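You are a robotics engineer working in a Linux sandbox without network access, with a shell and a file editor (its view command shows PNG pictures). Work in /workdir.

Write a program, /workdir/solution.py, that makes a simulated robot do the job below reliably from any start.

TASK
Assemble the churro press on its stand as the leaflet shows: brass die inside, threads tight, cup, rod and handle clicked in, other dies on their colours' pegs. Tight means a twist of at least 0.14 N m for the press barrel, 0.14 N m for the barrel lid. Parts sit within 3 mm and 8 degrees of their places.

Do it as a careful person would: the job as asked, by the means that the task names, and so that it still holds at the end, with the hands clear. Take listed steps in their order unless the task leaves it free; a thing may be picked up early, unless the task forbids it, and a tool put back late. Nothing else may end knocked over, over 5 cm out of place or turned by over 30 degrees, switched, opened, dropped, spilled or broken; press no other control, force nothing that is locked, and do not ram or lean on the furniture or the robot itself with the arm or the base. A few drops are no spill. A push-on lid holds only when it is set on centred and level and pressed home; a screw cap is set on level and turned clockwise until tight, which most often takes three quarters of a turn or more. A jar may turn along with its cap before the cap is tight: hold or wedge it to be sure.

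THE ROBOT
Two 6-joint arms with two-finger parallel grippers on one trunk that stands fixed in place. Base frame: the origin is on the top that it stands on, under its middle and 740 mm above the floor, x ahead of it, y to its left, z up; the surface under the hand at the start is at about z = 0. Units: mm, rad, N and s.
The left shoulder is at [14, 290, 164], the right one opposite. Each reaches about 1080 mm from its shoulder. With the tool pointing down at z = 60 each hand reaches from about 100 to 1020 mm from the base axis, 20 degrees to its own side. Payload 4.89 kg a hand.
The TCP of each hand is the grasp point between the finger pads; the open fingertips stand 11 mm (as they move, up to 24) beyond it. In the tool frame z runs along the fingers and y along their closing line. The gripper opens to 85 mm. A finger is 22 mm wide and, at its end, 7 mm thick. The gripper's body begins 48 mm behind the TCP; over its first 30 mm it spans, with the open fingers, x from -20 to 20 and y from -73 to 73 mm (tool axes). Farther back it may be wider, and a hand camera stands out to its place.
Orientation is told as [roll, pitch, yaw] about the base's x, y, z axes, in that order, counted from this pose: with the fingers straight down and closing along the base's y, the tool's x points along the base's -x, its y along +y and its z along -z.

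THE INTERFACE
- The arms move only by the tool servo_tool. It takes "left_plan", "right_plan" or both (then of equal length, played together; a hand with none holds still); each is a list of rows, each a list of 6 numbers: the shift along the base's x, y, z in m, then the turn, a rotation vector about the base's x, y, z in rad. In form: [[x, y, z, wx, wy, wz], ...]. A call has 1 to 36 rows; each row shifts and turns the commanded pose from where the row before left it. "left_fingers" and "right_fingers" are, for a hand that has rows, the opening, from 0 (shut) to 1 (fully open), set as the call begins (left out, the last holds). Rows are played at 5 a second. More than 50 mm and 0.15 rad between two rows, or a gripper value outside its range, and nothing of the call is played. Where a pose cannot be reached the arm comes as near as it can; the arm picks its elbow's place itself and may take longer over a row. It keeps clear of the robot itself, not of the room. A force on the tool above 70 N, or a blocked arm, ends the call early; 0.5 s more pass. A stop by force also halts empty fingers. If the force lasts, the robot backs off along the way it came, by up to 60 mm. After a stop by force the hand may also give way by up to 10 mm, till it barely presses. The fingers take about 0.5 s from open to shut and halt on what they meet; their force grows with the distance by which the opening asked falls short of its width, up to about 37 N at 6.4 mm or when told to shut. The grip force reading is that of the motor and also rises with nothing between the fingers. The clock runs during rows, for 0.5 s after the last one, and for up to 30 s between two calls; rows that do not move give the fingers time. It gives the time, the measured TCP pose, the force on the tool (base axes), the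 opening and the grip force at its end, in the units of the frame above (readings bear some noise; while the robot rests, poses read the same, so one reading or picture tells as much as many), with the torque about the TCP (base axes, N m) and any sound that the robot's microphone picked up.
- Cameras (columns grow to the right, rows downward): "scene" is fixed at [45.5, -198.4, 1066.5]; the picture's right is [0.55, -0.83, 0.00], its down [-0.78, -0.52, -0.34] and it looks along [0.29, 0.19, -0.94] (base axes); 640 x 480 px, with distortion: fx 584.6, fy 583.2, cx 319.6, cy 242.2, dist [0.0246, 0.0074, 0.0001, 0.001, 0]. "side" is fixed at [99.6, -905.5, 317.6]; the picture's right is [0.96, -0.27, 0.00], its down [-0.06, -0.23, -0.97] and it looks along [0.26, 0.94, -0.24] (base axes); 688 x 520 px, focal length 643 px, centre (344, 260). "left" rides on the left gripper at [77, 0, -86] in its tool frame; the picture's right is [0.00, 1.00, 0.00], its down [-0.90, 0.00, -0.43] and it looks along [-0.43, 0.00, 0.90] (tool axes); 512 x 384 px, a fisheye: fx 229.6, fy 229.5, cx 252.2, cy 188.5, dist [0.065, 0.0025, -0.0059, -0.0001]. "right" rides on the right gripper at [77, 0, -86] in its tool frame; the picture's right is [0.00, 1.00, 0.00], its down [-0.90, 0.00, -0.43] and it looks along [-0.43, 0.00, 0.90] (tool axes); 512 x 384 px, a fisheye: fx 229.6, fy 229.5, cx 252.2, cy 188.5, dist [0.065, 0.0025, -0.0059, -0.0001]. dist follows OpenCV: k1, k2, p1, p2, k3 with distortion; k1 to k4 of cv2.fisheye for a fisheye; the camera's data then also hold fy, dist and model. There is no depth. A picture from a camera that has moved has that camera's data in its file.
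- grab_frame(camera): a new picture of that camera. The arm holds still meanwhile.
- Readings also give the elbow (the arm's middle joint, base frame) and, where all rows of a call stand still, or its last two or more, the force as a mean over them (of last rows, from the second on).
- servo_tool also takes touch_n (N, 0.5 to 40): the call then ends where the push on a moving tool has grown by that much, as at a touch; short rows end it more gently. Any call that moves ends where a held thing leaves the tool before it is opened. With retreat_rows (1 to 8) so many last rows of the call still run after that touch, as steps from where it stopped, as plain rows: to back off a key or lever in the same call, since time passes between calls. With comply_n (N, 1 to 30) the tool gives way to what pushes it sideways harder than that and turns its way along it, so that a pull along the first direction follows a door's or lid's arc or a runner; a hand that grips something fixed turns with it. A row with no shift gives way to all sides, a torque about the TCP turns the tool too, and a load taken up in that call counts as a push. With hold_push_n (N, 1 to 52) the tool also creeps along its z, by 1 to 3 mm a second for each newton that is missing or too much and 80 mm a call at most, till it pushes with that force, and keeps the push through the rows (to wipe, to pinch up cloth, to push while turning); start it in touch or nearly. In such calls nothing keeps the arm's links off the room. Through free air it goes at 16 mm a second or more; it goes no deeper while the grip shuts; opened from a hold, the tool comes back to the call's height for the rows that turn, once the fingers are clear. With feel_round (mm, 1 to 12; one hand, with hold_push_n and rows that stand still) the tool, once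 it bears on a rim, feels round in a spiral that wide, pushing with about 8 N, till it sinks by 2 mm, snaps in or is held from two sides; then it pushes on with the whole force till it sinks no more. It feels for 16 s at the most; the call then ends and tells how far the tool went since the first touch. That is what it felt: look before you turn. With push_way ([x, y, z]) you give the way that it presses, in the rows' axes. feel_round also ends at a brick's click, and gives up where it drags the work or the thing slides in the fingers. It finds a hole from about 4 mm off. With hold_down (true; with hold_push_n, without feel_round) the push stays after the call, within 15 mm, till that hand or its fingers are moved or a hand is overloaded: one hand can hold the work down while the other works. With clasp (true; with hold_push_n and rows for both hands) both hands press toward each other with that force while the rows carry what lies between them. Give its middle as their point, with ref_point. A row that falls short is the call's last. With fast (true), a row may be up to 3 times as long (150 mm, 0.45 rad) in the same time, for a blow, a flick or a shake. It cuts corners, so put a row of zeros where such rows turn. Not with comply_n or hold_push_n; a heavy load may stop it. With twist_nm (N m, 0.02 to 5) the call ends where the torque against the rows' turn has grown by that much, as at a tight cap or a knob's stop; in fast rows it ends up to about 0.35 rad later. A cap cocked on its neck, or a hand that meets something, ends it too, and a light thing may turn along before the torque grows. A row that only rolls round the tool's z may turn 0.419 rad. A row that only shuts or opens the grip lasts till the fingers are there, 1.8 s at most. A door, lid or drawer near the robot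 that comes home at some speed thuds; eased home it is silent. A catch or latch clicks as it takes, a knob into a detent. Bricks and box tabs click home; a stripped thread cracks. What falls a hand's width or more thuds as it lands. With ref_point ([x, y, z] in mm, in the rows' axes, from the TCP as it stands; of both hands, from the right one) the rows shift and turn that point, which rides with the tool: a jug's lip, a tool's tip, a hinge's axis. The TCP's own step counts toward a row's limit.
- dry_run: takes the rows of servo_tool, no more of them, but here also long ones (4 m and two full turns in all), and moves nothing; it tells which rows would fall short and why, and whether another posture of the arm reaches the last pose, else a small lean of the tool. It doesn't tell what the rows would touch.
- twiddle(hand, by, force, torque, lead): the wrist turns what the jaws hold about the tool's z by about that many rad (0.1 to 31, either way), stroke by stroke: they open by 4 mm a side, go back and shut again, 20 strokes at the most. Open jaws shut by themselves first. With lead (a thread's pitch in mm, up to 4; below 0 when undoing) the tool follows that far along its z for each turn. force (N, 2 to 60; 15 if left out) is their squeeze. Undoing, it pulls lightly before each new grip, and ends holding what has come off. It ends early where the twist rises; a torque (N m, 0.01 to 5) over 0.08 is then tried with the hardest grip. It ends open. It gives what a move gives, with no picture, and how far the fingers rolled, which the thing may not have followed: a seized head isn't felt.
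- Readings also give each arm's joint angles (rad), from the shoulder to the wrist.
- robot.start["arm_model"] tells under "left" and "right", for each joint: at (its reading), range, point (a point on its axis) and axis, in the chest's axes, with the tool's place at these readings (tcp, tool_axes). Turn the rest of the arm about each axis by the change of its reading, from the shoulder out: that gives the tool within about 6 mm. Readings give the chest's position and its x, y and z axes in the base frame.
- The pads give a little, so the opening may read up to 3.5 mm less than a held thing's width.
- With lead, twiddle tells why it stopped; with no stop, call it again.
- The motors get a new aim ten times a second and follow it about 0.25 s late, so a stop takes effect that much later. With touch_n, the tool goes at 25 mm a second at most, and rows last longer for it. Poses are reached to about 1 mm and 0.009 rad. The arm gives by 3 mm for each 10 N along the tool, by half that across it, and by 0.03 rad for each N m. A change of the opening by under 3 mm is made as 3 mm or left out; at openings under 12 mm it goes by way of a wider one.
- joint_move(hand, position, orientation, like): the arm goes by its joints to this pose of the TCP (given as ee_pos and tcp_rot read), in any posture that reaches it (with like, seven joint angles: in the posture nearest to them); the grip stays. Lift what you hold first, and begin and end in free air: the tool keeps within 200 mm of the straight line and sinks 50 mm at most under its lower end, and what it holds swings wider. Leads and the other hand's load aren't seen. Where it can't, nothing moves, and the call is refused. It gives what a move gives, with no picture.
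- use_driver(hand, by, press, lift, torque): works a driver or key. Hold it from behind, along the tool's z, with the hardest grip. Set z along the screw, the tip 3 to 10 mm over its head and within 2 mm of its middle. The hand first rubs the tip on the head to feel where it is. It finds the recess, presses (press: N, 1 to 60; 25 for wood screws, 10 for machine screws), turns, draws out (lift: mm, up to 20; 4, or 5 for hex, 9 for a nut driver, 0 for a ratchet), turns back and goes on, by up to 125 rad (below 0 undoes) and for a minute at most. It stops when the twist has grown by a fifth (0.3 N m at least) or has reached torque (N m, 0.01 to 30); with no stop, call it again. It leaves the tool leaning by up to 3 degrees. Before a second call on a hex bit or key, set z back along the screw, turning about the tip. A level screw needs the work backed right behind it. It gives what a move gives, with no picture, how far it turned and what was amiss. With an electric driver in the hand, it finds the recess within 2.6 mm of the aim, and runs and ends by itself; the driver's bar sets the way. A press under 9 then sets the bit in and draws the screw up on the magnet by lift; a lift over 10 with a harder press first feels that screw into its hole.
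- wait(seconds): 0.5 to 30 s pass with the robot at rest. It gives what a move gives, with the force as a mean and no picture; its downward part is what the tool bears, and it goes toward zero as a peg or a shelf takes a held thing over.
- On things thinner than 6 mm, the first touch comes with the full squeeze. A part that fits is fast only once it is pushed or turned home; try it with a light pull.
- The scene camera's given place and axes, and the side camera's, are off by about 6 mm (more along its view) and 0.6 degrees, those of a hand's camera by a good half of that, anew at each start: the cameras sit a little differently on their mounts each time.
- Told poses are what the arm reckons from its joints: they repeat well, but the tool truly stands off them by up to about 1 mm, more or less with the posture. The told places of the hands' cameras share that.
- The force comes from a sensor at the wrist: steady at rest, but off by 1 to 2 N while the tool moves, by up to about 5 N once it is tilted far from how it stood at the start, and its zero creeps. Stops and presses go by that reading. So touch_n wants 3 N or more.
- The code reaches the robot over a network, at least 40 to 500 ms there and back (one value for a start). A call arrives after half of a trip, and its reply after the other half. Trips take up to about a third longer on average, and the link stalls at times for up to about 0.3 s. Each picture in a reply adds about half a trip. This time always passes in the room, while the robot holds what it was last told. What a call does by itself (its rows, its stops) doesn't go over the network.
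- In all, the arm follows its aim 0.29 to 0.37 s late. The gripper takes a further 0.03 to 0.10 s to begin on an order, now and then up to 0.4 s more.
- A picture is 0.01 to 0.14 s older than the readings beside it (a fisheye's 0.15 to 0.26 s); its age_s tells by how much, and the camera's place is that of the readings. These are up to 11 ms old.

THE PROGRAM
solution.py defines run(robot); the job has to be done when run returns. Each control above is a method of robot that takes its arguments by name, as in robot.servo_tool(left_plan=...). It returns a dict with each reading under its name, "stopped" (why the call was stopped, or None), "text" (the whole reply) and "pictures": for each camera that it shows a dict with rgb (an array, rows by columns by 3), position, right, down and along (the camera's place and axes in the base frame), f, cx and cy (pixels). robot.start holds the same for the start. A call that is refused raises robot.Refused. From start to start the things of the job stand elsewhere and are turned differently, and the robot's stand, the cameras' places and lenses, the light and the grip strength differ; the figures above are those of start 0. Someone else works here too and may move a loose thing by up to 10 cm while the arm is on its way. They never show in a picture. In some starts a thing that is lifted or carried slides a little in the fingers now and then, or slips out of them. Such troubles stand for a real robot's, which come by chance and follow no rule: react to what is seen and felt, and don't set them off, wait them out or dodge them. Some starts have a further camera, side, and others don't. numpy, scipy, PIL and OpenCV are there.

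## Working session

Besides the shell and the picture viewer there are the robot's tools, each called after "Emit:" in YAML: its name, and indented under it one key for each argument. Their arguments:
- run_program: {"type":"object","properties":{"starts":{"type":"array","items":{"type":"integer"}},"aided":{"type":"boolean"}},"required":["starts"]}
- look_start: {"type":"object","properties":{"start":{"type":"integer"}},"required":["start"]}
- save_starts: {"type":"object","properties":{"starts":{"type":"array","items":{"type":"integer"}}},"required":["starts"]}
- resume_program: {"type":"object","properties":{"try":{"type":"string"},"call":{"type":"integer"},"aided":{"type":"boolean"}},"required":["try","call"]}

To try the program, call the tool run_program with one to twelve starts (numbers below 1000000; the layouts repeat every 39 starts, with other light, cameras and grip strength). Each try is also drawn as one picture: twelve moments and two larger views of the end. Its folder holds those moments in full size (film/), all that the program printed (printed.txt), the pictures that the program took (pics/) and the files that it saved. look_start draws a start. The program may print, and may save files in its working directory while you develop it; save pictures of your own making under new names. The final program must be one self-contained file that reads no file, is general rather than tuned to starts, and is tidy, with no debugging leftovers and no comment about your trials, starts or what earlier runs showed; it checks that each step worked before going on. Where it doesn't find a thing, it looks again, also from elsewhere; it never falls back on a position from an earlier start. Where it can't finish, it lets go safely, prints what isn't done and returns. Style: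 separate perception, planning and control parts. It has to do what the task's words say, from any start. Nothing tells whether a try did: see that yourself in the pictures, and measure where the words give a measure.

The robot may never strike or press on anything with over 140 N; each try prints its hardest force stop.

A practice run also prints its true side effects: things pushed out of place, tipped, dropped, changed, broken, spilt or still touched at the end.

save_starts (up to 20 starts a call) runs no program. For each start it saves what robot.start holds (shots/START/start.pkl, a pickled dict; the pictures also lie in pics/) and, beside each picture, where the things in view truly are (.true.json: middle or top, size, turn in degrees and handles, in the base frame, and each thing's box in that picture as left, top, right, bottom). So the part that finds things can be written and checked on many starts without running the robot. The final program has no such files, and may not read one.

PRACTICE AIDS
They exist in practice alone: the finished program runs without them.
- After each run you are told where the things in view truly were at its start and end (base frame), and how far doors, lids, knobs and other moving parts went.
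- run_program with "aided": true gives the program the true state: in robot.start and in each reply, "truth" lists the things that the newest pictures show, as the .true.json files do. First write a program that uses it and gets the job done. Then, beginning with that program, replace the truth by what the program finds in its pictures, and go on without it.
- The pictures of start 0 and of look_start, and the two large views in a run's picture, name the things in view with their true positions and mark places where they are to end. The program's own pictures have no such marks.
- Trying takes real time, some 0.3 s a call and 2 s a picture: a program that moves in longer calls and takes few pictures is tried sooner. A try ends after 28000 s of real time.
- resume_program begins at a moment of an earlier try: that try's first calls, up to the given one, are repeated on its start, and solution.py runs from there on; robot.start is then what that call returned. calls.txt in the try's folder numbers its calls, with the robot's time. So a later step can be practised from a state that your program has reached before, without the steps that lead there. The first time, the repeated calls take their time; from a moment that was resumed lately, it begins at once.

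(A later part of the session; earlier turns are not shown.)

```bash
cd /workdir; cat src/e_planning.py
```

```text
# ============================================================================
# Planning
# ============================================================================

FAR = 30.0            # gaps are not told apart beyond this
LEAST_GAP = 1.2       # between the fingers and anything that they are not to touch
GROUND_COMFORT = 3.5  # fingertips need come no nearer to what a part stands on
ROUTE_GAP = 16.0      # kept while travelling
EXIT_GAP = 5.0        # kept on the way out of a narrow place
FLOOR = 70.0          # the hand and its load travel higher than this
APPROACH = 60.0       # length of the straight way to a grasp
HOVER = 14.0          # of a part over the press, before it is lowered


def gaps(points, radii, bodies):
    """For each set of balls its least distance from the table and from each body."""
    radii = np.broadcast_to(radii, points.shape[:-1])
    columns = [np.minimum((points[..., 2] - radii).min(axis=-1), FAR)]
    reach = radii[..., None] + FAR
    for shape, frame in bodies:
        local = apply(invert(frame), points)
        near = np.all(np.abs(local - (shape.low + shape.high) / 2) < (shape.high - shape.low) / 2 + reach, axis=-1)
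        gap = np.full(near.shape, FAR)
        gap[near] = shape.distance(local[near]) - radii[near]
        columns.append(np.minimum(gap.min(axis=-1), FAR))
    return np.stack(columns, axis=-1)


def crowding(gap, comfort, least=LEAST_GAP):
    """A cost that grows as gaps fall under comfort, and is infinite under least."""
    return np.where(gap.min(axis=-1) < least, np.inf, (np.maximum(1 - gap / comfort, 0) ** 2).sum(axis=-1))


class Posture:
    """The elbow-up posture of an arm for a stack of tool poses."""

    UPPER_ARM, FOREARM, WRIST, HAND, OFFSET, ROLL_LIMIT = 425.0, 392.0, 100.0, 242.0, 134.0, 2.95

    def __init__(self, base, tools):
        along = tools[..., :3, 2]
        self.base, self.tools = base, tools
        self.hub = tools[..., :3, 3] - self.HAND * along
        inward = -np.sign(base[1]) * self.OFFSET
        flat = self.hub - base
        span = np.hypot(flat[..., 0], flat[..., 1])
        swivel = np.arctan2(flat[..., 1], flat[..., 0]) - np.arcsin(np.clip(inward / span, -1, 1))
        out = np.stack([np.cos(swivel), np.sin(swivel), 0 * swivel], axis=-1)
        across = np.cross(Z, out)
        self.link = unit(np.cross(along, across))
        self.sideways = inward * across
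        self.knuckle = self.hub - self.WRIST * self.link - self.sideways
        forward, up = ((self.knuckle - base) * out).sum(axis=-1), self.knuckle[..., 2] - base[2]
        stretch = (forward ** 2 + up ** 2 - self.UPPER_ARM ** 2 - self.FOREARM ** 2) / (2 * self.UPPER_ARM * self.FOREARM)
        bend = np.arccos(np.clip(stretch, -1, 1))
        lift = np.arctan2(forward, up) - np.arctan2(self.FOREARM * np.sin(bend), self.UPPER_ARM + self.FOREARM * np.cos(bend))
        self.elbow = base + self.UPPER_ARM * (np.sin(lift)[..., None] * out + np.cos(lift)[..., None] * Z)
        camera = tools[..., :3, 0]
        self.roll = np.arctan2((np.cross(self.link, camera) * along).sum(axis=-1), -(self.link * camera).sum(axis=-1))
        # Each margin is 0 at the edge of what the arm can do, and 1 where it is at ease.
        self.ease = np.min([(span - 200) / 80, (forward - 90) / 80, (2.76 - bend) / 0.2, (bend - 0.35) / 0.6,
                            (0.93 - np.abs((along * across).sum(axis=-1))) / 0.2, (self.link * out).sum(axis=-1) / 0.2,
                            (self.ROLL_LIMIT - np.abs(self.roll)) / 0.25], axis=0)

    def wrist_spheres(self):
        centres = [self.knuckle + self.sideways * t for t in (-0.1, 0.45, 1)]
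        centres += [self.knuckle + (self.elbow - self.knuckle) * t for t in (0.2, 0.4, 0.6)]
        return np.stack(centres, axis=-2), np.array([60, 52, 60, 50, 50, 50.0])

    def shoulder_spheres(self):
        foot = np.broadcast_to(self.base, self.hub.shape)
        centres = [foot - Z * 110, foot, foot + self.sideways * 0.55]
        centres += [foot + self.sideways + (self.elbow - foot) * t for t in np.linspace(0, 1, 8)]
        return np.stack(centres, axis=-2), np.array([85, 75, 68, 72, 62, 55, 55, 55, 55, 60, 65.0])

    def spheres(self, opening, load=np.zeros((0, 3))):
        """The balls of hand, wrist and forearm, and the points of a load given in the tool frame."""
        hand, hand_radii = hand_spheres(opening)
        wrist, wrist_radii = self.wrist_spheres()
        centres = np.concatenate([apply(self.tools, np.vstack([load, hand])), wrist], axis=-2)
        return centres, np.concatenate([np.zeros(len(load)), hand_radii, wrist_radii])

    def strain(self):
        """A cost for postures near the arm's limits or near its own shoulder; infinite beyond them."""
        hand = apply(self.tools, [(0, 0, 0), (0, 0, -75), (82, 0, -98), (0, 0, -160), (0, 0, -245)])
        shoulder, radii = self.shoulder_spheres()
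        apart = np.linalg.norm(hand[..., None, :] - shoulder[..., None, :, :], axis=-1) - radii
        ease = np.minimum(self.ease, ((apart.min(axis=-1) - (45, 65, 36, 45, 55)).min(axis=-1) - 15) / 40)
        return np.where(ease > 0, np.maximum(1 - ease, 0) ** 2, np.inf)


def lean(tools):
    """The angle of the fingers from straight down."""
    return np.arccos(np.clip(-tools[..., 2, 2], -1, 1))


def line(base, start, goal):
    """Tool poses on a straight line, with the wrist rolling the way that its limits allow."""
    ends = Posture(base, np.stack([start, goal]))
    tilt = turn_vector(swing(start[:3, 2], goal[:3, 2]))
    size = max(norm(goal[:3, 3] - start[:3, 3]) / 10, (norm(tilt) + abs(ends.roll[1] - ends.roll[0])) / 0.06)
    share = np.linspace(0, 1, int(size) + 2)[:, None]
    tools = pose(start[:3, 3] + share * (goal[:3, 3] - start[:3, 3]),
                 Rotation.from_rotvec(share * tilt).as_matrix() @ start[:3, :3])
    roll = ends.roll[0] + share * (ends.roll[1] - ends.roll[0])
    return tools @ pose(rotation=Rotation.from_rotvec((Posture(base, tools).roll[:, None] - roll) * Z).as_matrix())


class Router:
    """Finds free ways between two tool poses.

    A long way leaves each end by an exit, and crosses in the open between the two.
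    Near an end the gaps may be about as narrow as they are there.
    """

    def __init__(self, base, start, goal, opening, load, bodies):
        self.base, self.opening, self.load, self.bodies = base, opening, load, bodies
        self.ends, self.care, self.random = np.stack([start, goal]), 1.0, np.random.default_rng(0)
        end_gaps, end_ease, _ = self.survey(self.ends)
        self.narrow = np.minimum(end_gaps - 1, np.maximum(end_gaps / 2, EXIT_GAP))
        self.least_ease = min(end_ease.min(), 0) - 0.3

    def survey(self, tools):
        """The gaps, the ease and the height over the table at each pose."""
        posture = Posture(self.base, tools)
        centres, radii = posture.spheres(self.opening, self.load)
        return gaps(centres, radii, self.bodies), posture.ease, (centres[..., 2] - radii).min(axis=-1)

    def legs(self, corners):
        return [line(self.base, a, b) for a, b in zip(corners, corners[1:]) if not np.allclose(a, b)]

    def is_free(self, *corners):
        tools = np.concatenate([corners, *self.legs(corners)])
        gap, ease, _ = self.survey(tools)
        away = np.linalg.norm((tools[:, None] - self.ends) * (100, 100, 100, 1), axis=(2, 3))
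        wanted = (self.narrow + 0.08 * self.care ** 2 * away[..., None]).min(axis=1)
        return np.all(gap >= np.minimum(wanted, self.care * ROUTE_GAP)) and ease.min() > self.least_ease

    def extend(self, ways, way, corner):
        """Adds to the ways (length, height, corners) one that goes on from way to corner, if that is free."""
        length, _, corners = way
        free = self.is_free(corners[-1], corner)
        if free:
            shift, angle = difference(corners[-1], corner)
            ways.append((length + shift + 100 * angle, self.survey(corner[None])[2][0], [*corners, corner]))
        return free

    def exits(self, end):
        """The ways up from an end, straight or first back along the fingers."""
        ways = [(0.0, self.survey(end[None])[2][0], [end])]
        for back in (60, 130) if lean(end) > 0.1 else ():
            self.extend(ways, ways[0], backed(end, back))
        for way in list(ways):
            for rise in np.arange(45, 430 - way[2][-1][2, 3], 45):
                if not self.extend(ways, way, shifted(way[2][-1], Z * rise)):
                    break
        return ways

    def branch(self, ways):
        way = ways[self.random.integers(len(ways))]
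        last, step = way[2][-1], self.random.normal(0, 70, 3)
        step[2] = abs(step[2]) if last[2, 3] < 380 else -abs(step[2]) / 2
        size = self.random.uniform(0.3, 1)
        self.extend(ways, way, pose(last[:3, 3] + size * step, turn(self.random.normal(0, 0.25 * size, 3)) @ last[:3, :3]))

    def routes(self):
        """Lists of straight legs from start to goal: plain ones first, then winding and narrower ones."""
        start, goal = self.ends
        if norm(goal[:2, 3] - start[:2, 3]) < 100 and self.is_free(start, goal):
            yield self.legs(self.ends)
        trees, cruise = [self.exits(start), self.exits(goal)], FLOOR if len(self.load) else 2 * FLOOR
        for self.care in (1.0, 1.0, 1.0, 0.8, 0.6, 0.5, 0.4):
            gates = [[(length + 1.5 * max(cruise - height, 0), corners) for length, height, corners in tree if height > FLOOR]
                     for tree in trees]
            pairs = [(a + b + norm(out[-1] - back[-1]), out, back) for (a, out), (b, back) in itertools.product(*gates)]
            pairs.sort(key=lambda pair: pair[0])
            for _, out, back in pairs[:30] + pairs[30::max(len(pairs) // 50, 1)]:
                if self.is_free(out[-1], back[-1]):
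                    yield self.legs([*out, *back[::-1]])
            for tree in trees * 40:
                self.branch(tree)


def turns(count):
    return np.stack([spin(2 * np.pi * k / count) for k in range(count)])


def standing_cost(arm, steps, bodies, comfort, least=LEAST_GAP):
    """The cost, for each candidate, of having the hand at all the (tools, opening) steps."""
    base, bodies = arm.base, [*bodies, arm.other.body(arm.other.home)]
    comfort = np.array([GROUND_COMFORT] + [GROUND_COMFORT if shape in (BOARD, STAND) else comfort for shape, _ in bodies])
    cost = (lean(steps[0][0]) / 0.5) ** 2
    cost += (np.linalg.norm(steps[0][0][:, :2, 3] - base[:2], axis=1) / 800) ** 6
    cost += (np.maximum(-np.sign(base[1]) * steps[0][0][:, 1, 3], 0) / 300) ** 4
    for tools, opening in steps:
        cost += Posture(base, tools).strain() / len(steps)
    for tools, opening in steps:
        alive = np.isfinite(cost)
        if alive.any():
            gap = gaps(*Posture(base, tools[alive]).spheres(opening), bodies)
            cost[alive] += 3 * crowding(gap, comfort, least) / len(steps)
    return cost


def stands_free(scene, arm, tool):
    return np.isfinite(standing_cost(arm, [(tool[None], FULL_OPENING)], scene.obstacles(), FAR, ROUTE_GAP)[0])


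def backed(tools, distance):
    return tools @ pose((0, 0, -distance))


class Grasp:
    """A way to hold a part: the tool's pose in the part's frame, and the width held."""

    def __init__(self, tool, width, cost=0.0):
        self.tool, self.width, self.cost = tool, width, cost
        self.approach_opening = min(width + 16, FULL_OPENING)
        self.release_opening = width + 9

    def load(self, part):
        """The part's outline in the tool frame."""
        return apply(invert(self.tool), part.skin)

    def pick_cost(self, arm, tools, bodies):
        steps = [(tools, self.width + 3), (tools, self.approach_opening), (shifted(tools, Z * 30), self.width + 3)]
        steps += [(backed(tools, share * APPROACH), self.approach_opening) for share in (0.2, 0.5, 1)]
        return standing_cost(arm, steps, bodies, comfort=10)

    def place_cost(self, arm, tools, rise, bodies, least=LEAST_GAP):
        steps = [(tools, self.width)] + [(backed(tools, back), self.release_opening) for back in (0, 30, APPROACH)]
        steps += [(shifted(tools, Z * share * rise), self.width) for share in (0.3, 0.65, 1)]
        steps += [(backed(shifted(tools, Z * rise), back), self.width) for back in (30, APPROACH)]
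        return standing_cost(arm, steps, bodies, 10, least)


def grasps(part):
    """All grasps that close across one of the part's bands, along its y; the square handle also along its z."""
    found = []
    for width, bottom, top in part.bands:
        wall = np.arange(bottom + 0.25, top, 0.5)[:, None] * Z
        tip, (centres, radii) = tip_reach(width), hand_spheres(width + 3)
        long = top - bottom > 40
        anchors = np.linspace(bottom + 20, top - 12, 6) if long else (top - 3, (top + bottom) / 2)
        depths = (-3, 1.5, 12, 20) if long else (1.5, 4, 6.5, 9, 12)
        for pitch, anchor, depth in itertools.product(np.radians(np.arange(-180, 180, 10)), anchors,
                                                      (12, 20) if long and width > 20 else depths):
            tool = pose(Z * anchor, tool_rotation(0, pitch)) @ pose(Z * (depth - tip))
            local = apply(invert(tool), wall)
            touching = (np.abs(local[:, 0]) < 9.5) & (local[:, 2] < tip) & (local[:, 2] > tip - 36)
            if touching.sum() >= 10 and (part.shape.distance(apply(tool, centres)) - radii).min() > LEAST_GAP:
                contact = touching.sum() / min(len(wall), 44)
                off_centre = abs(local[touching, 0].mean()) / 9
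                found.append(Grasp(tool, width, 5 * max(1 - contact, 0) ** 2 + off_centre ** 2))
    rolled = turned(pose(), part.shape, turn(X * np.pi / 2))
    return found + [Grasp(rolled @ grasp.tool, part.shape.height, grasp.cost) for grasp in found if part.oblong]


class Goal:
    """Where a part is to be set down, from how high above, and how many turns of it are alike."""

    def __init__(self, frame, rise, order=0, is_seat=False):
        self.frame, self.rise, self.order, self.is_seat = frame, rise, order, is_seat


def seat_goal(scene, part):
    frame = scene.stand @ pose((*part.seat[:2], part.rest))
    return Goal(frame, part.entry + HOVER - part.rest, part.order, is_seat=True)


def plan_picks(scene, arms, part, goal):
    """The cheapest (arm, grasp) pairs that take a loose part to its goal, best first."""
    start = scene.loose[part]
    count = goal.order * int(np.ceil(24 / goal.order)) if goal.order else 24
    spins = turns(count)
    usable = np.abs(spins[:, 0, 1]) < 1e-6 if part.oblong else np.ones(count, bool)
    around_start, around_goal = scene.obstacles(), scene.obstacles(without=part)
    sag = max(np.hypot(*start[:2, 2]), np.hypot(*goal.frame[:2, 2]))

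    def fixed_cost(grasp):
        return grasp.cost + sag * ((apply(grasp.tool, Z * 10)[2] - part.shape.middle[2]) / 40) ** 2

    def bound(grasp):
        leans = np.array([lean(frame @ spins @ grasp.tool).min() for frame in (start, goal.frame)])
        return fixed_cost(grasp) + ((leans / 0.5) ** 2).sum() if leans.max() < 1.15 else np.inf

    options = []
    for least, grasp in sorted(((bound(g), g) for g in grasps(part)), key=lambda pair: pair[0]):
        if not np.isfinite(least) or (len(options) >= 12 and least > min(o[0] for o in options)):
            break
        held = spins @ grasp.tool
        for arm in arms:
            placing = grasp.place_cost(arm, goal.frame @ held, goal.rise, around_goal)
            alike = goal.order or count
            placing = np.tile(placing.reshape(alike, -1).min(axis=0), alike)
            chosen = np.flatnonzero(usable & np.isfinite(placing))
            if len(chosen):
                picks = start @ held[chosen]
                cost = fixed_cost(grasp) + placing[chosen] + grasp.pick_cost(arm, picks, around_start)
                cost += arm.travel_cost(picks)
                options += [(c, arm, Grasp(held[k], grasp.width)) for c, k in zip(cost, chosen) if np.isfinite(c)]
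    return [option[1:] for option in sorted(options, key=lambda option: option[0])]


def can_carry(scene, arm, part, grasp, goal):
    """Is there a way for the part, once it is lifted in this grasp, to its goal?"""
    lifted, bodies = shifted(scene.loose[part] @ grasp.tool, Z * 30), [*scene.obstacles(without=part), arm.other.body(arm.other.home)]
    overs = [shifted(frame @ grasp.tool, Z * goal.rise) for frame in plan_places(scene, arm, grasp, goal, part)[:2]]
    routers = (Router(arm.base, lifted, over, grasp.width, grasp.load(part), bodies) for over in overs)
    return any(next(router.routes(), None) is not None for router in routers)


def plan_places(scene, arm, grasp, goal, part):
    """The poses of the held part at its goal that the hand can give it, best first."""
    frames = goal.frame @ turns(goal.order or 24)
    tools = frames @ grasp.tool
    cost = grasp.place_cost(arm, tools, goal.rise, scene.obstacles(without=part), LEAST_GAP / 4) + arm.travel_cost(tools)
    return [frames[k] for k in np.argsort(cost) if np.isfinite(cost[k])]


def free_spots(scene, part, near):
    """Level places on the table or a board with room all round, best first."""
    spots = grid(400, 20) + (340, 0, 0)
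    spots = spots[np.abs(spots[:, 0] - 340) < 150]
    radius = norm(part.shape.high - part.shape.low) / 2
    rim = spots[:, None] + radius * np.array([heading(angle) for angle in np.arange(0, 6.28, 0.4)])
    spots[:, 2] = scene.ground(spots)
    bodies = [*scene.solids(without=part), *scene.clutter, *scene.holders, (scene.beyond, pose())]
    room = np.min([shape.distance(apply(invert(frame), spots + 10 * Z)) for shape, frame in bodies], axis=0) - radius
    merit = np.minimum(room, 70) - 0.06 * np.linalg.norm(spots - near, axis=1) - 0.15 * np.abs(spots[:, 0] - 380)
    merit[(room < 10) | (np.ptp(scene.ground(rim), axis=1) > 0)] = -np.inf
    chosen = []
    for k in np.argsort(-merit)[:np.isfinite(merit).sum()]:
        if all(norm(spots[k] - other) > 90 for other in chosen):
            chosen.append(spots[k])
    return chosen


def resting_goals(scene, part, near, spots=3):
    """Goals for putting a part down in the meantime: upright ones first, then those with its axis level."""
    lying = [turn(Z * yaw) @ turn(Y * np.pi / 2) for yaw in np.arange(0, 6.28, np.pi / 4)]
    for ways in ([np.eye(3)] if part is not ROD else [], lying):
        for spot, way in itertools.product(free_spots(scene, part, near)[:spots], ways):
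            frame = pose(spot, way) @ pose(-part.shape.middle)
            frame = shifted(frame, Z * (spot[2] - apply(frame, part.skin)[:, 2].min()))
            yield Goal(frame, 25, 2 if part.oblong and way[2, 2] < 0.5 else 0)


def plan_fetch(scene, arms, part):
    """A goal and the picks for it: the part's seat, or else a rest from which it gets there."""
    seat, start = seat_goal(scene, part), scene.loose[part]
    picks = plan_picks(scene, arms, part, seat)
    if picks or not plan_picks(scene, arms, part, Goal(start, 25)):
        return seat, picks
    trial = copy.copy(scene)
    for goal in resting_goals(scene, part, start[:3, 3]):
        trial.loose = {**scene.loose, part: goal.frame}
        picks = plan_picks(scene, arms, part, goal)
        if picks and plan_picks(trial, arms, part, seat):
            return goal, picks
    return seat, []


def plan_screwing(scene, arms, part):
    """For each arm that can: (stroke, arm, tool), the angle of a stroke and the pose at which it begins."""
    width, bottom, top = part.bands[0]
    height = part.seat[2] + max(top - 26, bottom + 3) + tip_reach(width)
    tool, options = scene.stand @ pose(Z * height, TOOL_DOWN), []
    for arm in arms:
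        rolls = np.arange(2.7, -2.71, -0.1)
        tools = np.stack([tool @ spin(Posture(arm.base, tool).roll - roll) for roll in rolls])
        steps = [(tools, width), (tools, width + 10), (backed(tools, APPROACH), width + 10)]
        cost = standing_cost(arm, steps, scene.obstacles(without=part), comfort=10, least=4)
        runs, count = ndimage.label(np.isfinite(cost))
        if count:
            run = np.flatnonzero(runs == np.bincount(runs[runs > 0]).argmax())
            options.append((0.1 * (len(run) - 1), cost[run].mean(), arm, shifted(tools[run[0]], Z * (part.rest - part.seat[2]))))
    return [(stroke, arm, tool) for stroke, cost, arm, tool in sorted(options, key=lambda o: o[1] - o[0]) if stroke > 0.5]


def plan_pressing(scene, arms, point, opening):
    """The (arm, tool) pairs that set the fingertips straight down on a point, best first."""
    tools = pose(point + Z * tip_reach(opening), TOOL_DOWN) @ turns(24)
    options = []
    for arm in arms:
        cost = standing_cost(arm, [(backed(tools, 3), opening)], scene.obstacles(), comfort=10) + arm.travel_cost(tools)
        options += [(c, arm, tool) for c, tool in zip(cost, tools) if np.isfinite(c)]
    return [option[1:] for option in sorted(options, key=lambda option: option[0])]


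def search_pattern(count, pitch=2.0):
    """Level offsets in the tool's x and y, nearest first; the fingers leave more doubt along x."""
    spots = np.array([(i + j % 2 / 2, j * np.sqrt(0.75)) for i in range(-6, 7) for j in range(-5, 6)]) * pitch
    return spots[np.argsort(np.hypot(spots[:, 0] / 1.4, spots[:, 1]), kind="stable")][1:count + 1]


def plan_views(scene, arm, thing, shape, frame, earlier):
    """Tool poses that show a thing well, and from another side than the earlier views; best first."""
    target = apply(frame, shape.middle)
    distance = 75 + 0.3 * norm(shape.high - shape.low)
    choices = list(itertools.product(np.radians(np.arange(0, 360, 22.5)), (0.5, 0.25, 0, -0.25), (0, 45, 100)))
    tools = np.stack([pose(target, tool_rotation(yaw, pitch)) @ pose((-15, 0, -distance - extra))
                      for yaw, pitch, extra in choices])
    cost = standing_cost(arm, [(tools, FULL_OPENING)], scene.obstacles(), comfort=FAR, least=ROUTE_GAP)
    cost += np.array([extra / 50 for _, _, extra in choices]) + arm.travel_cost(tools)
    eyes = apply(tools, CAMERA_PLACE[None])[:, 0]
    for view in earlier:
        apart = np.arccos(np.clip(unit(eyes - target) @ unit(view.eye - target), -1, 1))
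        cost += 6 * np.maximum(1 - apart / 0.8, 0) ** 2
    sight = target + np.linspace(0.08, 0.9, 20)[:, None] * (eyes - target)[:, None]
    cost += 3 * (gaps(sight, 0.0, scene.solids(without=thing))[:, 1:].min(axis=1) < 12)
    return [tools[k] for k in np.argsort(cost) if np.isfinite(cost[k])]
```

```bash
cd /workdir; cat src/f_control.py src/g_look.py
```

```text
# ============================================================================
# Control
# ============================================================================

STILL = [0.0] * 6
AXIAL_STIFFNESS, LATERAL_STIFFNESS = 3.3, 6.7   # N/mm


class Trouble(Exception):
    """A step went wrong; looking again and trying anew may mend it."""


class Link:
    """The robot's newest readings, and how many joints were heard to click in and not to come out again."""

    def __init__(self, robot):
        self.robot, self.readings, self.clicks = robot, dict(robot.start), 0

    def call(self, control, **arguments):
        try:
            reply = getattr(self.robot, control)(**arguments)
        except self.robot.Refused as refusal:
            raise Trouble(f"{control} was refused: {refusal}") from refusal
        self.readings.update(reply)
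        heard = str(reply.get("heard"))
        self.clicks += heard.count("snap") + heard.count("click") - heard.count("pop")
        return reply


def row_between(start, goal):
    return [*((goal[:3, 3] - start[:3, 3]) / 1000).tolist(), *turn_vector(goal[:3, :3] @ start[:3, :3].T).tolist()]


def rows_along(tools, pace, turn_pace=0.13):
    """Rows of servo_tool through the poses, at pace mm or turn_pace rad a row."""
    rotations = Rotation.from_matrix(tools[:, :3, :3])
    effort = np.maximum(np.linalg.norm(np.diff(tools[:, :3, 3], axis=0), axis=1) / pace,
                        (rotations[1:] * rotations[:-1].inv()).magnitude() / turn_pace)
    clock = np.append(0, np.cumsum(effort + 1e-9))
    ticks = np.linspace(0, clock[-1], int(np.ceil(clock[-1])) + 1)
    marks = pose(np.column_stack([np.interp(ticks, clock, column) for column in tools[:, :3, 3].T]),
                 Slerp(clock, rotations)(ticks).as_matrix())
    return [row_between(a, b) for a, b in zip(marks, marks[1:])]


class Arm:
    """One arm with its gripper, wrist sensor and camera."""

    def __init__(self, link, side):
        self.link, self.side = link, side
        shoulder = link.readings["arm_model"][side]["point"][0]
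        self.base = np.array(link.readings["chest position"]) + shoulder @ np.array(link.readings["chest axes"])
        self.home = pose((450, np.sign(self.base[1]) * 450, 320), tool_rotation(0, 0.3))
        self.aim, self.other = self.tool, None
        self.mount = invert(self.tool) @ told_pose(link.readings["pictures"][side])
        self.zero = np.zeros(6)
        self.held, self.grasp, self.load_views = None, None, []

    def reading(self, name):
        return np.array(self.link.readings[f"{self.side}_{name}"], float)

    @property
    def tool(self):
        return pose(self.reading("ee_pos"), Rotation.from_euler("xyz", self.reading("tcp_rot")).as_matrix() @ TOOL_DOWN)

    @property
    def opening(self):
        return float(np.clip(self.reading("grip_width"), 0, FULL_OPENING))

    @property
    def force(self):
        return self.reading("contact_force") - self.zero[:3]

    @property
    def twist(self):
        return self.reading("wrist_torque")[2] - self.zero[5]

    @property
    def roll(self):
        return float(Posture(self.base, self.aim).roll)

    @property
    def load(self):
        """The pose of the held part."""
        return self.tool @ invert(self.grasp.tool)

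    def regard(self, load):
        """Takes note that the held part truly is at this pose."""
        self.grasp = Grasp(invert(load) @ self.tool, self.grasp.width)

    @property
    def is_empty(self):
        """Have the fingers, told to shut, met each other?"""
        return self.opening < 3

    def spans(self, width):
        return width - 5 < self.opening < width + 3

    def body(self, tool):
        posture = Posture(self.base, tool)
        balls = zip(posture.spheres(self.opening), posture.shoulder_spheres())
        return Spheres(*(np.concatenate(column) for column in balls)), pose()

    def travel_cost(self, tools):
        return (0.05 * np.abs(Posture(self.base, tools).roll - self.roll)
                + np.linalg.norm(tools[:, :3, 3] - self.aim[:3, 3], axis=1) / 2000)

    def play(self, rows, **options):
        """Plays the rows and tells why they were stopped, if they were."""
        for first in range(0, len(rows), 36):
            batch = rows[first:first + 36]
            stopped = self.link.call("servo_tool", **{f"{self.side}_plan": batch}, **options)["stopped"]
            if stopped or "hold_push_n" in options:
                self.aim = self.tool
            else:
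                for row in batch:
                    self.aim = pose(self.aim[:3, 3] + 1000 * np.array(row[:3]), turn(row[3:]) @ self.aim[:3, :3])
            if stopped:
                return stopped
        return None

    def follow(self, tools, pace, rest=0):
        stopped = self.play(rows_along(np.concatenate([[self.aim], tools]), pace) + [STILL] * rest)
        if stopped:
            raise Trouble(f"the {self.side} arm was stopped: {stopped}")

    def move(self, goal, pace=20, rest=0):
        self.follow([goal], pace, rest)

    def settle(self, goal, way):
        """Comes to goal along way; the last step makes up for what the arm fell short before."""
        for back in (4, 0):
            self.move(shifted(goal, -back * way), 12, rest=1)
            self.aim = self.tool

    def can_follow(self, tools):
        marks = [self.aim, *(tools[k] for k in np.unique(np.linspace(0, len(tools) - 1, 14).astype(int)))]
        rows = [row_between(a, b) for a, b in zip(marks, marks[1:])]
        try:
            return "fall short" not in self.link.call("dry_run", **{f"{self.side}_plan": rows})["text"]
        except Trouble:
            return False

    def travel(self, goal, bodies, then=()):
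        """Goes to goal by a free way, if there is one and the poses in then can be reached from it."""
        load = self.grasp.load(self.held) if self.held else np.zeros((0, 3))
        bodies = [*bodies, self.other.body(self.other.tool)]
        for legs in itertools.islice(Router(self.base, self.aim, goal, self.opening, load, bodies).routes(), 4):
            if self.can_follow(np.concatenate([*legs, [goal, *then]])):
                for leg in legs:
                    sinking = leg[-1][2, 3] < leg[0][2, 3] - 1 and leg is legs[-1]
                    self.follow(leg, 25 if self.held or sinking else 38, rest=2 * (leg is legs[-1]))
                return True
        return False

    def set_opening(self, opening):
        self.play([STILL] * 3, **{f"{self.side}_fingers": float(np.clip(opening / FULL_OPENING, 0, 1))})

    def tare(self):
        self.play([STILL] * 2)
        self.zero = np.append(self.reading("contact_force"), self.reading("wrist_torque"))

    def touch(self, goal, force=4.0, pace=2.5):
        """Creeps towards goal and tells whether something stopped the hand."""
        return bool(self.play(rows_along(np.stack([self.aim, goal]), pace) + [STILL], touch_n=force))

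    def give_way(self, least=2.0, axes=(1, 1, 1)):
        """Yields along the given base axes till the hand is pushed by less than least."""
        for _ in range(4):
            force = self.force * axes
            if norm(force) < least:
                break
            along = self.aim[:3, 2] * (force @ self.aim[:3, 2])
            step = along / AXIAL_STIFFNESS + (force - along) / LATERAL_STIFFNESS
            self.play([[*(np.clip(step * axes, -15, 15) / 1000).tolist(), 0.0, 0.0, 0.0], STILL, STILL])
        self.aim = self.tool

    def hop(self, spot):
        """Lifts the hand a little, and sets it down in the pose spot, at whatever height it touches."""
        up = shifted(self.aim, Z * 3.5)
        over = shifted(spot, Z * (up[2, 3] - spot[2, 3]))
        corners = [self.aim, up, over, *(shifted(over, -Z * 2.2 * step) for step in range(1, 5))]
        self.play([row_between(a, b) for a, b in zip(corners, corners[1:])] + [STILL], touch_n=3.0)

    def nestle(self, bottom):
        """Pushes down lightly and yields to all sides, so that a chamfer leads the held part in, down to bottom."""
        for _ in range(4):
            height = self.load[2, 3]
            self.play([STILL] * 10, hold_push_n=6, push_way=[0, 0, -1], comply_n=1)
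            if not bottom < self.load[2, 3] < height - 0.8:
                break
        if self.load[2, 3] < bottom - 1:
            self.move(shifted(self.aim, Z * (bottom - self.load[2, 3])), pace=5, rest=1)

    def push_home(self, clicks, limit, travel):
        """Pushes down step by step till so many joints in all have clicked in."""
        start = self.tool[2, 3]
        for _ in range(30):
            if self.link.clicks >= clicks or self.force[2] > limit or start - self.tool[2, 3] > travel:
                break
            if self.play([[0.0, 0.0, -0.0012, 0.0, 0.0, 0.0], STILL, STILL]):
                break

    def twist_about(self, point, angle, pace, twist):
        """Turns about the upright through point under a light push, and tells whether the twist stopped it."""
        steps = [pose(point) @ spin(a) @ pose(-point) @ self.aim for a in np.linspace(0, angle, int(abs(angle) / pace) + 2)]
        rows = [row_between(a, b) for a, b in zip(steps, steps[1:])]
        return bool(self.play(rows, hold_push_n=4, push_way=[0, 0, -1], twist_nm=twist))

    def tighten(self, twist):
        """Turns on in small steps till the twist is reached, and tells whether it was."""
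        for _ in range(30):
            if self.twist > twist:
                return True
            if self.roll < 0.03 - Posture.ROLL_LIMIT:
                break
            self.play([[0.0, 0.0, 0.0, 0.0, 0.0, -0.0105], STILL, STILL])
        return False

    def photograph(self):
        picture = self.link.call("grab_frame", camera=self.side)["pictures"][self.side]
        return View(picture, self.mount, self.tool, self.opening)


# ============================================================================
# Looking about
# ============================================================================

UNSEEN = [(Shape(box((-100, 800), (-700, 700), (0, 145))), pose()), (Shape(box((560, 800), (-400, 400), (0, 265))), pose())]
SURVEY_POSES = (((450, 450, 320), 0.3), ((440, 170, 300), 0.15), ((270, 130, 290), 0.45), ((330, 380, 290), 0.6))
SURVEY_SHIFTS = ((0, 0, 0), (-50, -60, 40), (60, 40, 60))
CALIBRATION_POSES = ((-1.5, 0, 190, 25), (0, -0.35, 190, -10), (0, 0, 190, 25), (1.5, 0.35, 180, 50))


class Watcher:
    """Takes the hand cameras to where they see a thing, and keeps the scene up to date."""

    def __init__(self, arms, scene):
        self.arms, self.scene, self.first_views = arms, scene, []

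    def obstacles(self):
        return self.scene.obstacles() + (UNSEEN if self.scene.beyond is None else [])

    def park(self, arm):
        if norm(arm.aim[:3, 3] - arm.home[:3, 3]) > 5 and not arm.travel(arm.home, self.obstacles()):
            arm.move(shifted(arm.aim, Z * np.clip(400 - arm.aim[2, 3], 0, 80)))
            if not arm.travel(arm.home, self.obstacles()):
                raise Trouble(f"the {arm.side} arm finds no way back")

    def go(self, arm, tool, then=()):
        """Takes the arm to a pose, with the other one out of the way, and tells whether it could."""
        self.park(arm.other)
        return arm.travel(tool, self.obstacles(), then)

    def overview(self, shift=(0, 0, 0)):
        """Views of the whole table, by arm."""
        views = {arm: [] for arm in self.arms}
        for arm in self.arms:
            self.park(arm)
            arm.set_opening(FULL_OPENING)
            for position, pitch in SURVEY_POSES:
                position = np.add(position, shift) * (1, np.sign(arm.base[1]), 1)
                if self.go(arm, pose(position, tool_rotation(0, pitch))):
                    views[arm].append(arm.photograph())
        return views

    def survey(self):
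        """Finds the stand, calibrates the cameras on it, and then finds everything else."""
        scene = self.scene
        for arm in self.arms:
            arm.move(shifted(arm.aim, Z * max(340 - arm.aim[2, 3], 0)), 30)
        for shift in SURVEY_SHIFTS:
            own = self.overview(shift)
            views = sum(own.values(), [])
            scene.stand = find_stand(views, scene)
            if scene.stand is not None:
                break
        else:
            raise Trouble("the stand is not to be seen")
        find_furnishings(views, scene)
        find_parts(views, scene, PARTS)
        for arm in self.arms[::-1]:
            self.calibrate(arm, own[arm])
        find_furnishings(views, scene)
        find_parts(views, scene, PARTS)
        self.first_views = views

    def calibrate(self, arm, views):
        centre = self.scene.stand[:3, 3]
        for yaw, pitch, height, offset in CALIBRATION_POSES:
            yaw += bearing(centre - arm.base) / 2
            for share in (1, 0.6):
                tool = pose(centre + offset * heading(share * yaw) + height * Z, tool_rotation(share * yaw, pitch))
                if stands_free(self.scene, arm, tool) and self.go(arm, tool):
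                    views = [*views, arm.photograph()]
                    break
        arm.mount, stand = calibrate(views, arm.mount, self.scene.stand)
        self.scene.stand = shifted(stand, -Z * stand[2, 3])

    def close_views(self, thing, shape, frame):
        """A few views of a thing from different sides, if possible by the nearer arm."""
        views, count = [], 3 if thing in self.scene.tumbled else 2
        for arm in sorted(self.arms, key=lambda arm: norm(arm.base - frame[:3, 3])):
            for _ in range(count - len(views)):
                for tool in plan_views(self.scene, arm, thing, shape, frame, views)[:5]:
                    self.park(arm.other)
                    if arm.opening < FULL_OPENING - 3:
                        arm.set_opening(FULL_OPENING)
                    if self.go(arm, tool):
                        views.append(arm.photograph())
                        break
        return views

    def missed(self, views, middle):
        """The loose parts near middle that the views show to be gone from their places."""
        gone = []
        for part, frame in self.scene.loose.items():
            obstacles = nearby(self.scene.solids(without=part), frame[:3, 3])
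            showing = [view for view in views if view.sees(apply(frame, part.core), obstacles).mean() > 0.8]
            if showing and norm(frame[:3, 3] - middle) < 160:
                if edge_agreement(showing, part.shape, frame, obstacles, grid(3, 1)).max() < 0.2:
                    gone.append(part)
        return gone

    def locate(self, part):
        """Brings the pose of a loose part up to date: by close views, and by a search where it has gone."""
        scene, searches = self.scene, 0
        for _ in range(7):
            if part not in scene.loose:
                if searches == len(SURVEY_SHIFTS):
                    break
                self.search(SURVEY_SHIFTS[searches])
                searches += 1
            frame = scene.loose.get(part, scene.fallen.get(part))
            if frame is not None and self.inspect(part, frame):
                return
            if searches and part not in scene.loose:
                scene.tumbled.add(part)
        raise Trouble("it is not to be seen")

    def inspect(self, part, frame):
        """Looks closely for a part around a pose, and tells whether it is right there."""
        scene, middle = self.scene, apply(frame, part.shape.middle)
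        others = {other: place for other, place in scene.loose.items() if other is not part}
        views = self.close_views(part, part.shape, frame)
        if views:
            find_parts(views, scene, {part, *self.missed(views, middle)}, least=0.3, centre=middle, half=(170, 170))
            scene.loose = {**others, **scene.loose}
        if not views or part not in scene.loose:
            self.doubt(part, frame)
        return part in scene.loose and norm(apply(scene.loose[part], part.shape.middle) - middle) < 25

    def doubt(self, part, frame):
        """Forgets where a part was thought to be, so that it is searched for anew."""
        self.scene.loose.pop(part, None)
        self.scene.doubted[part].append(frame[:3, 3])

    def search(self, shift=(0, 0, 0)):
        """Looks over the whole table for the stand and the parts that are not mounted."""
        scene, known = self.scene, dict(self.scene.loose)
        views = sum(self.overview(shift).values(), [])
        for view in views:
            view.before = next((first for first in self.first_views if is_near(first.tool, view.tool, 5, 0.05)), None)
        scene.witnesses, stand = views, find_stand(views, scene)
        if stand is not None:
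            scene.stand = stand
        find_parts(views, scene, [part for part in PARTS if part not in scene.mounted])
        scene.loose = {**known, **scene.loose}

    def confirm(self, arm, part):
        """Corrects the place of a loose part by this arm's own camera, and tells whether it is still there."""
        view, frame = arm.photograph(), self.scene.loose[part]
        obstacles = nearby(self.scene.solids(without=part), frame[:3, 3])
        fit = level_fit([view], part.shape, frame, (5, 3, 2, 1.5), obstacles, spread=(2, 2, 1e-4))
        if fit.support < 0.45 or difference(fit.pose, frame)[0] > 4:
            return False
        self.scene.loose[part] = fit.pose
        return True

    def check_hold(self, arm, view):
        """Corrects the grasp by what the camera shows of the held part."""
        arm.regard(find_held(view, arm.held, arm.load))
        if arm.held is CUP and len(arm.load_views) < 2:
            self.check_foot(arm, view)

    def check_foot(self, arm, view):
        """Corrects the turn of the held cup, by this view and the earlier ones since it was gripped."""
        arm.load_views.append(view)
        arm.regard(arm.load @ spin(find_foot(arm.load_views, invert(arm.grasp.tool))))

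    def check_press(self, arm, view):
        """Corrects the stand's pose by this arm's own camera."""
        scene = self.scene
        hiding = [(arm.held.shape, arm.load)] if arm.held else []
        fit = Fit([view], scene.press(), lambda x: shifted(scene.stand @ spin(x[3]), x[:3]), (3, 3, 3, 0.02),
                  (6, 4, 2.5, 1.5, 1.5), hiding)
        stand = fit.pose if fit.support > 0.35 else find_stand([view], scene, centre=scene.stand[:3, 3], half=(240, 240))
        if stand is None:
            self.search()
            raise Trouble("the stand is not where it was")
        scene.stand = shifted(stand, -Z * stand[2, 3])

    def is_seated(self, views, part):
        """Do the views show a mounted part at its seat?"""
        frame = self.scene.stand @ pose(self.scene.mounted[part])
        obstacles = self.scene.solids(without=part)
        fit = level_fit(views, part.shape, frame, (4, 2.5, 1.5), obstacles, spread=(1.5, 1.5, 0.02 if part.oblong else 1e-4))
        colour = colour_agreement(views, apply(fit.pose, part.core), part.colour, obstacles)
        return fit.support + 0.3 * min(colour, 0.5) > 0.55 and difference(fit.pose, frame)[0] < 4
```

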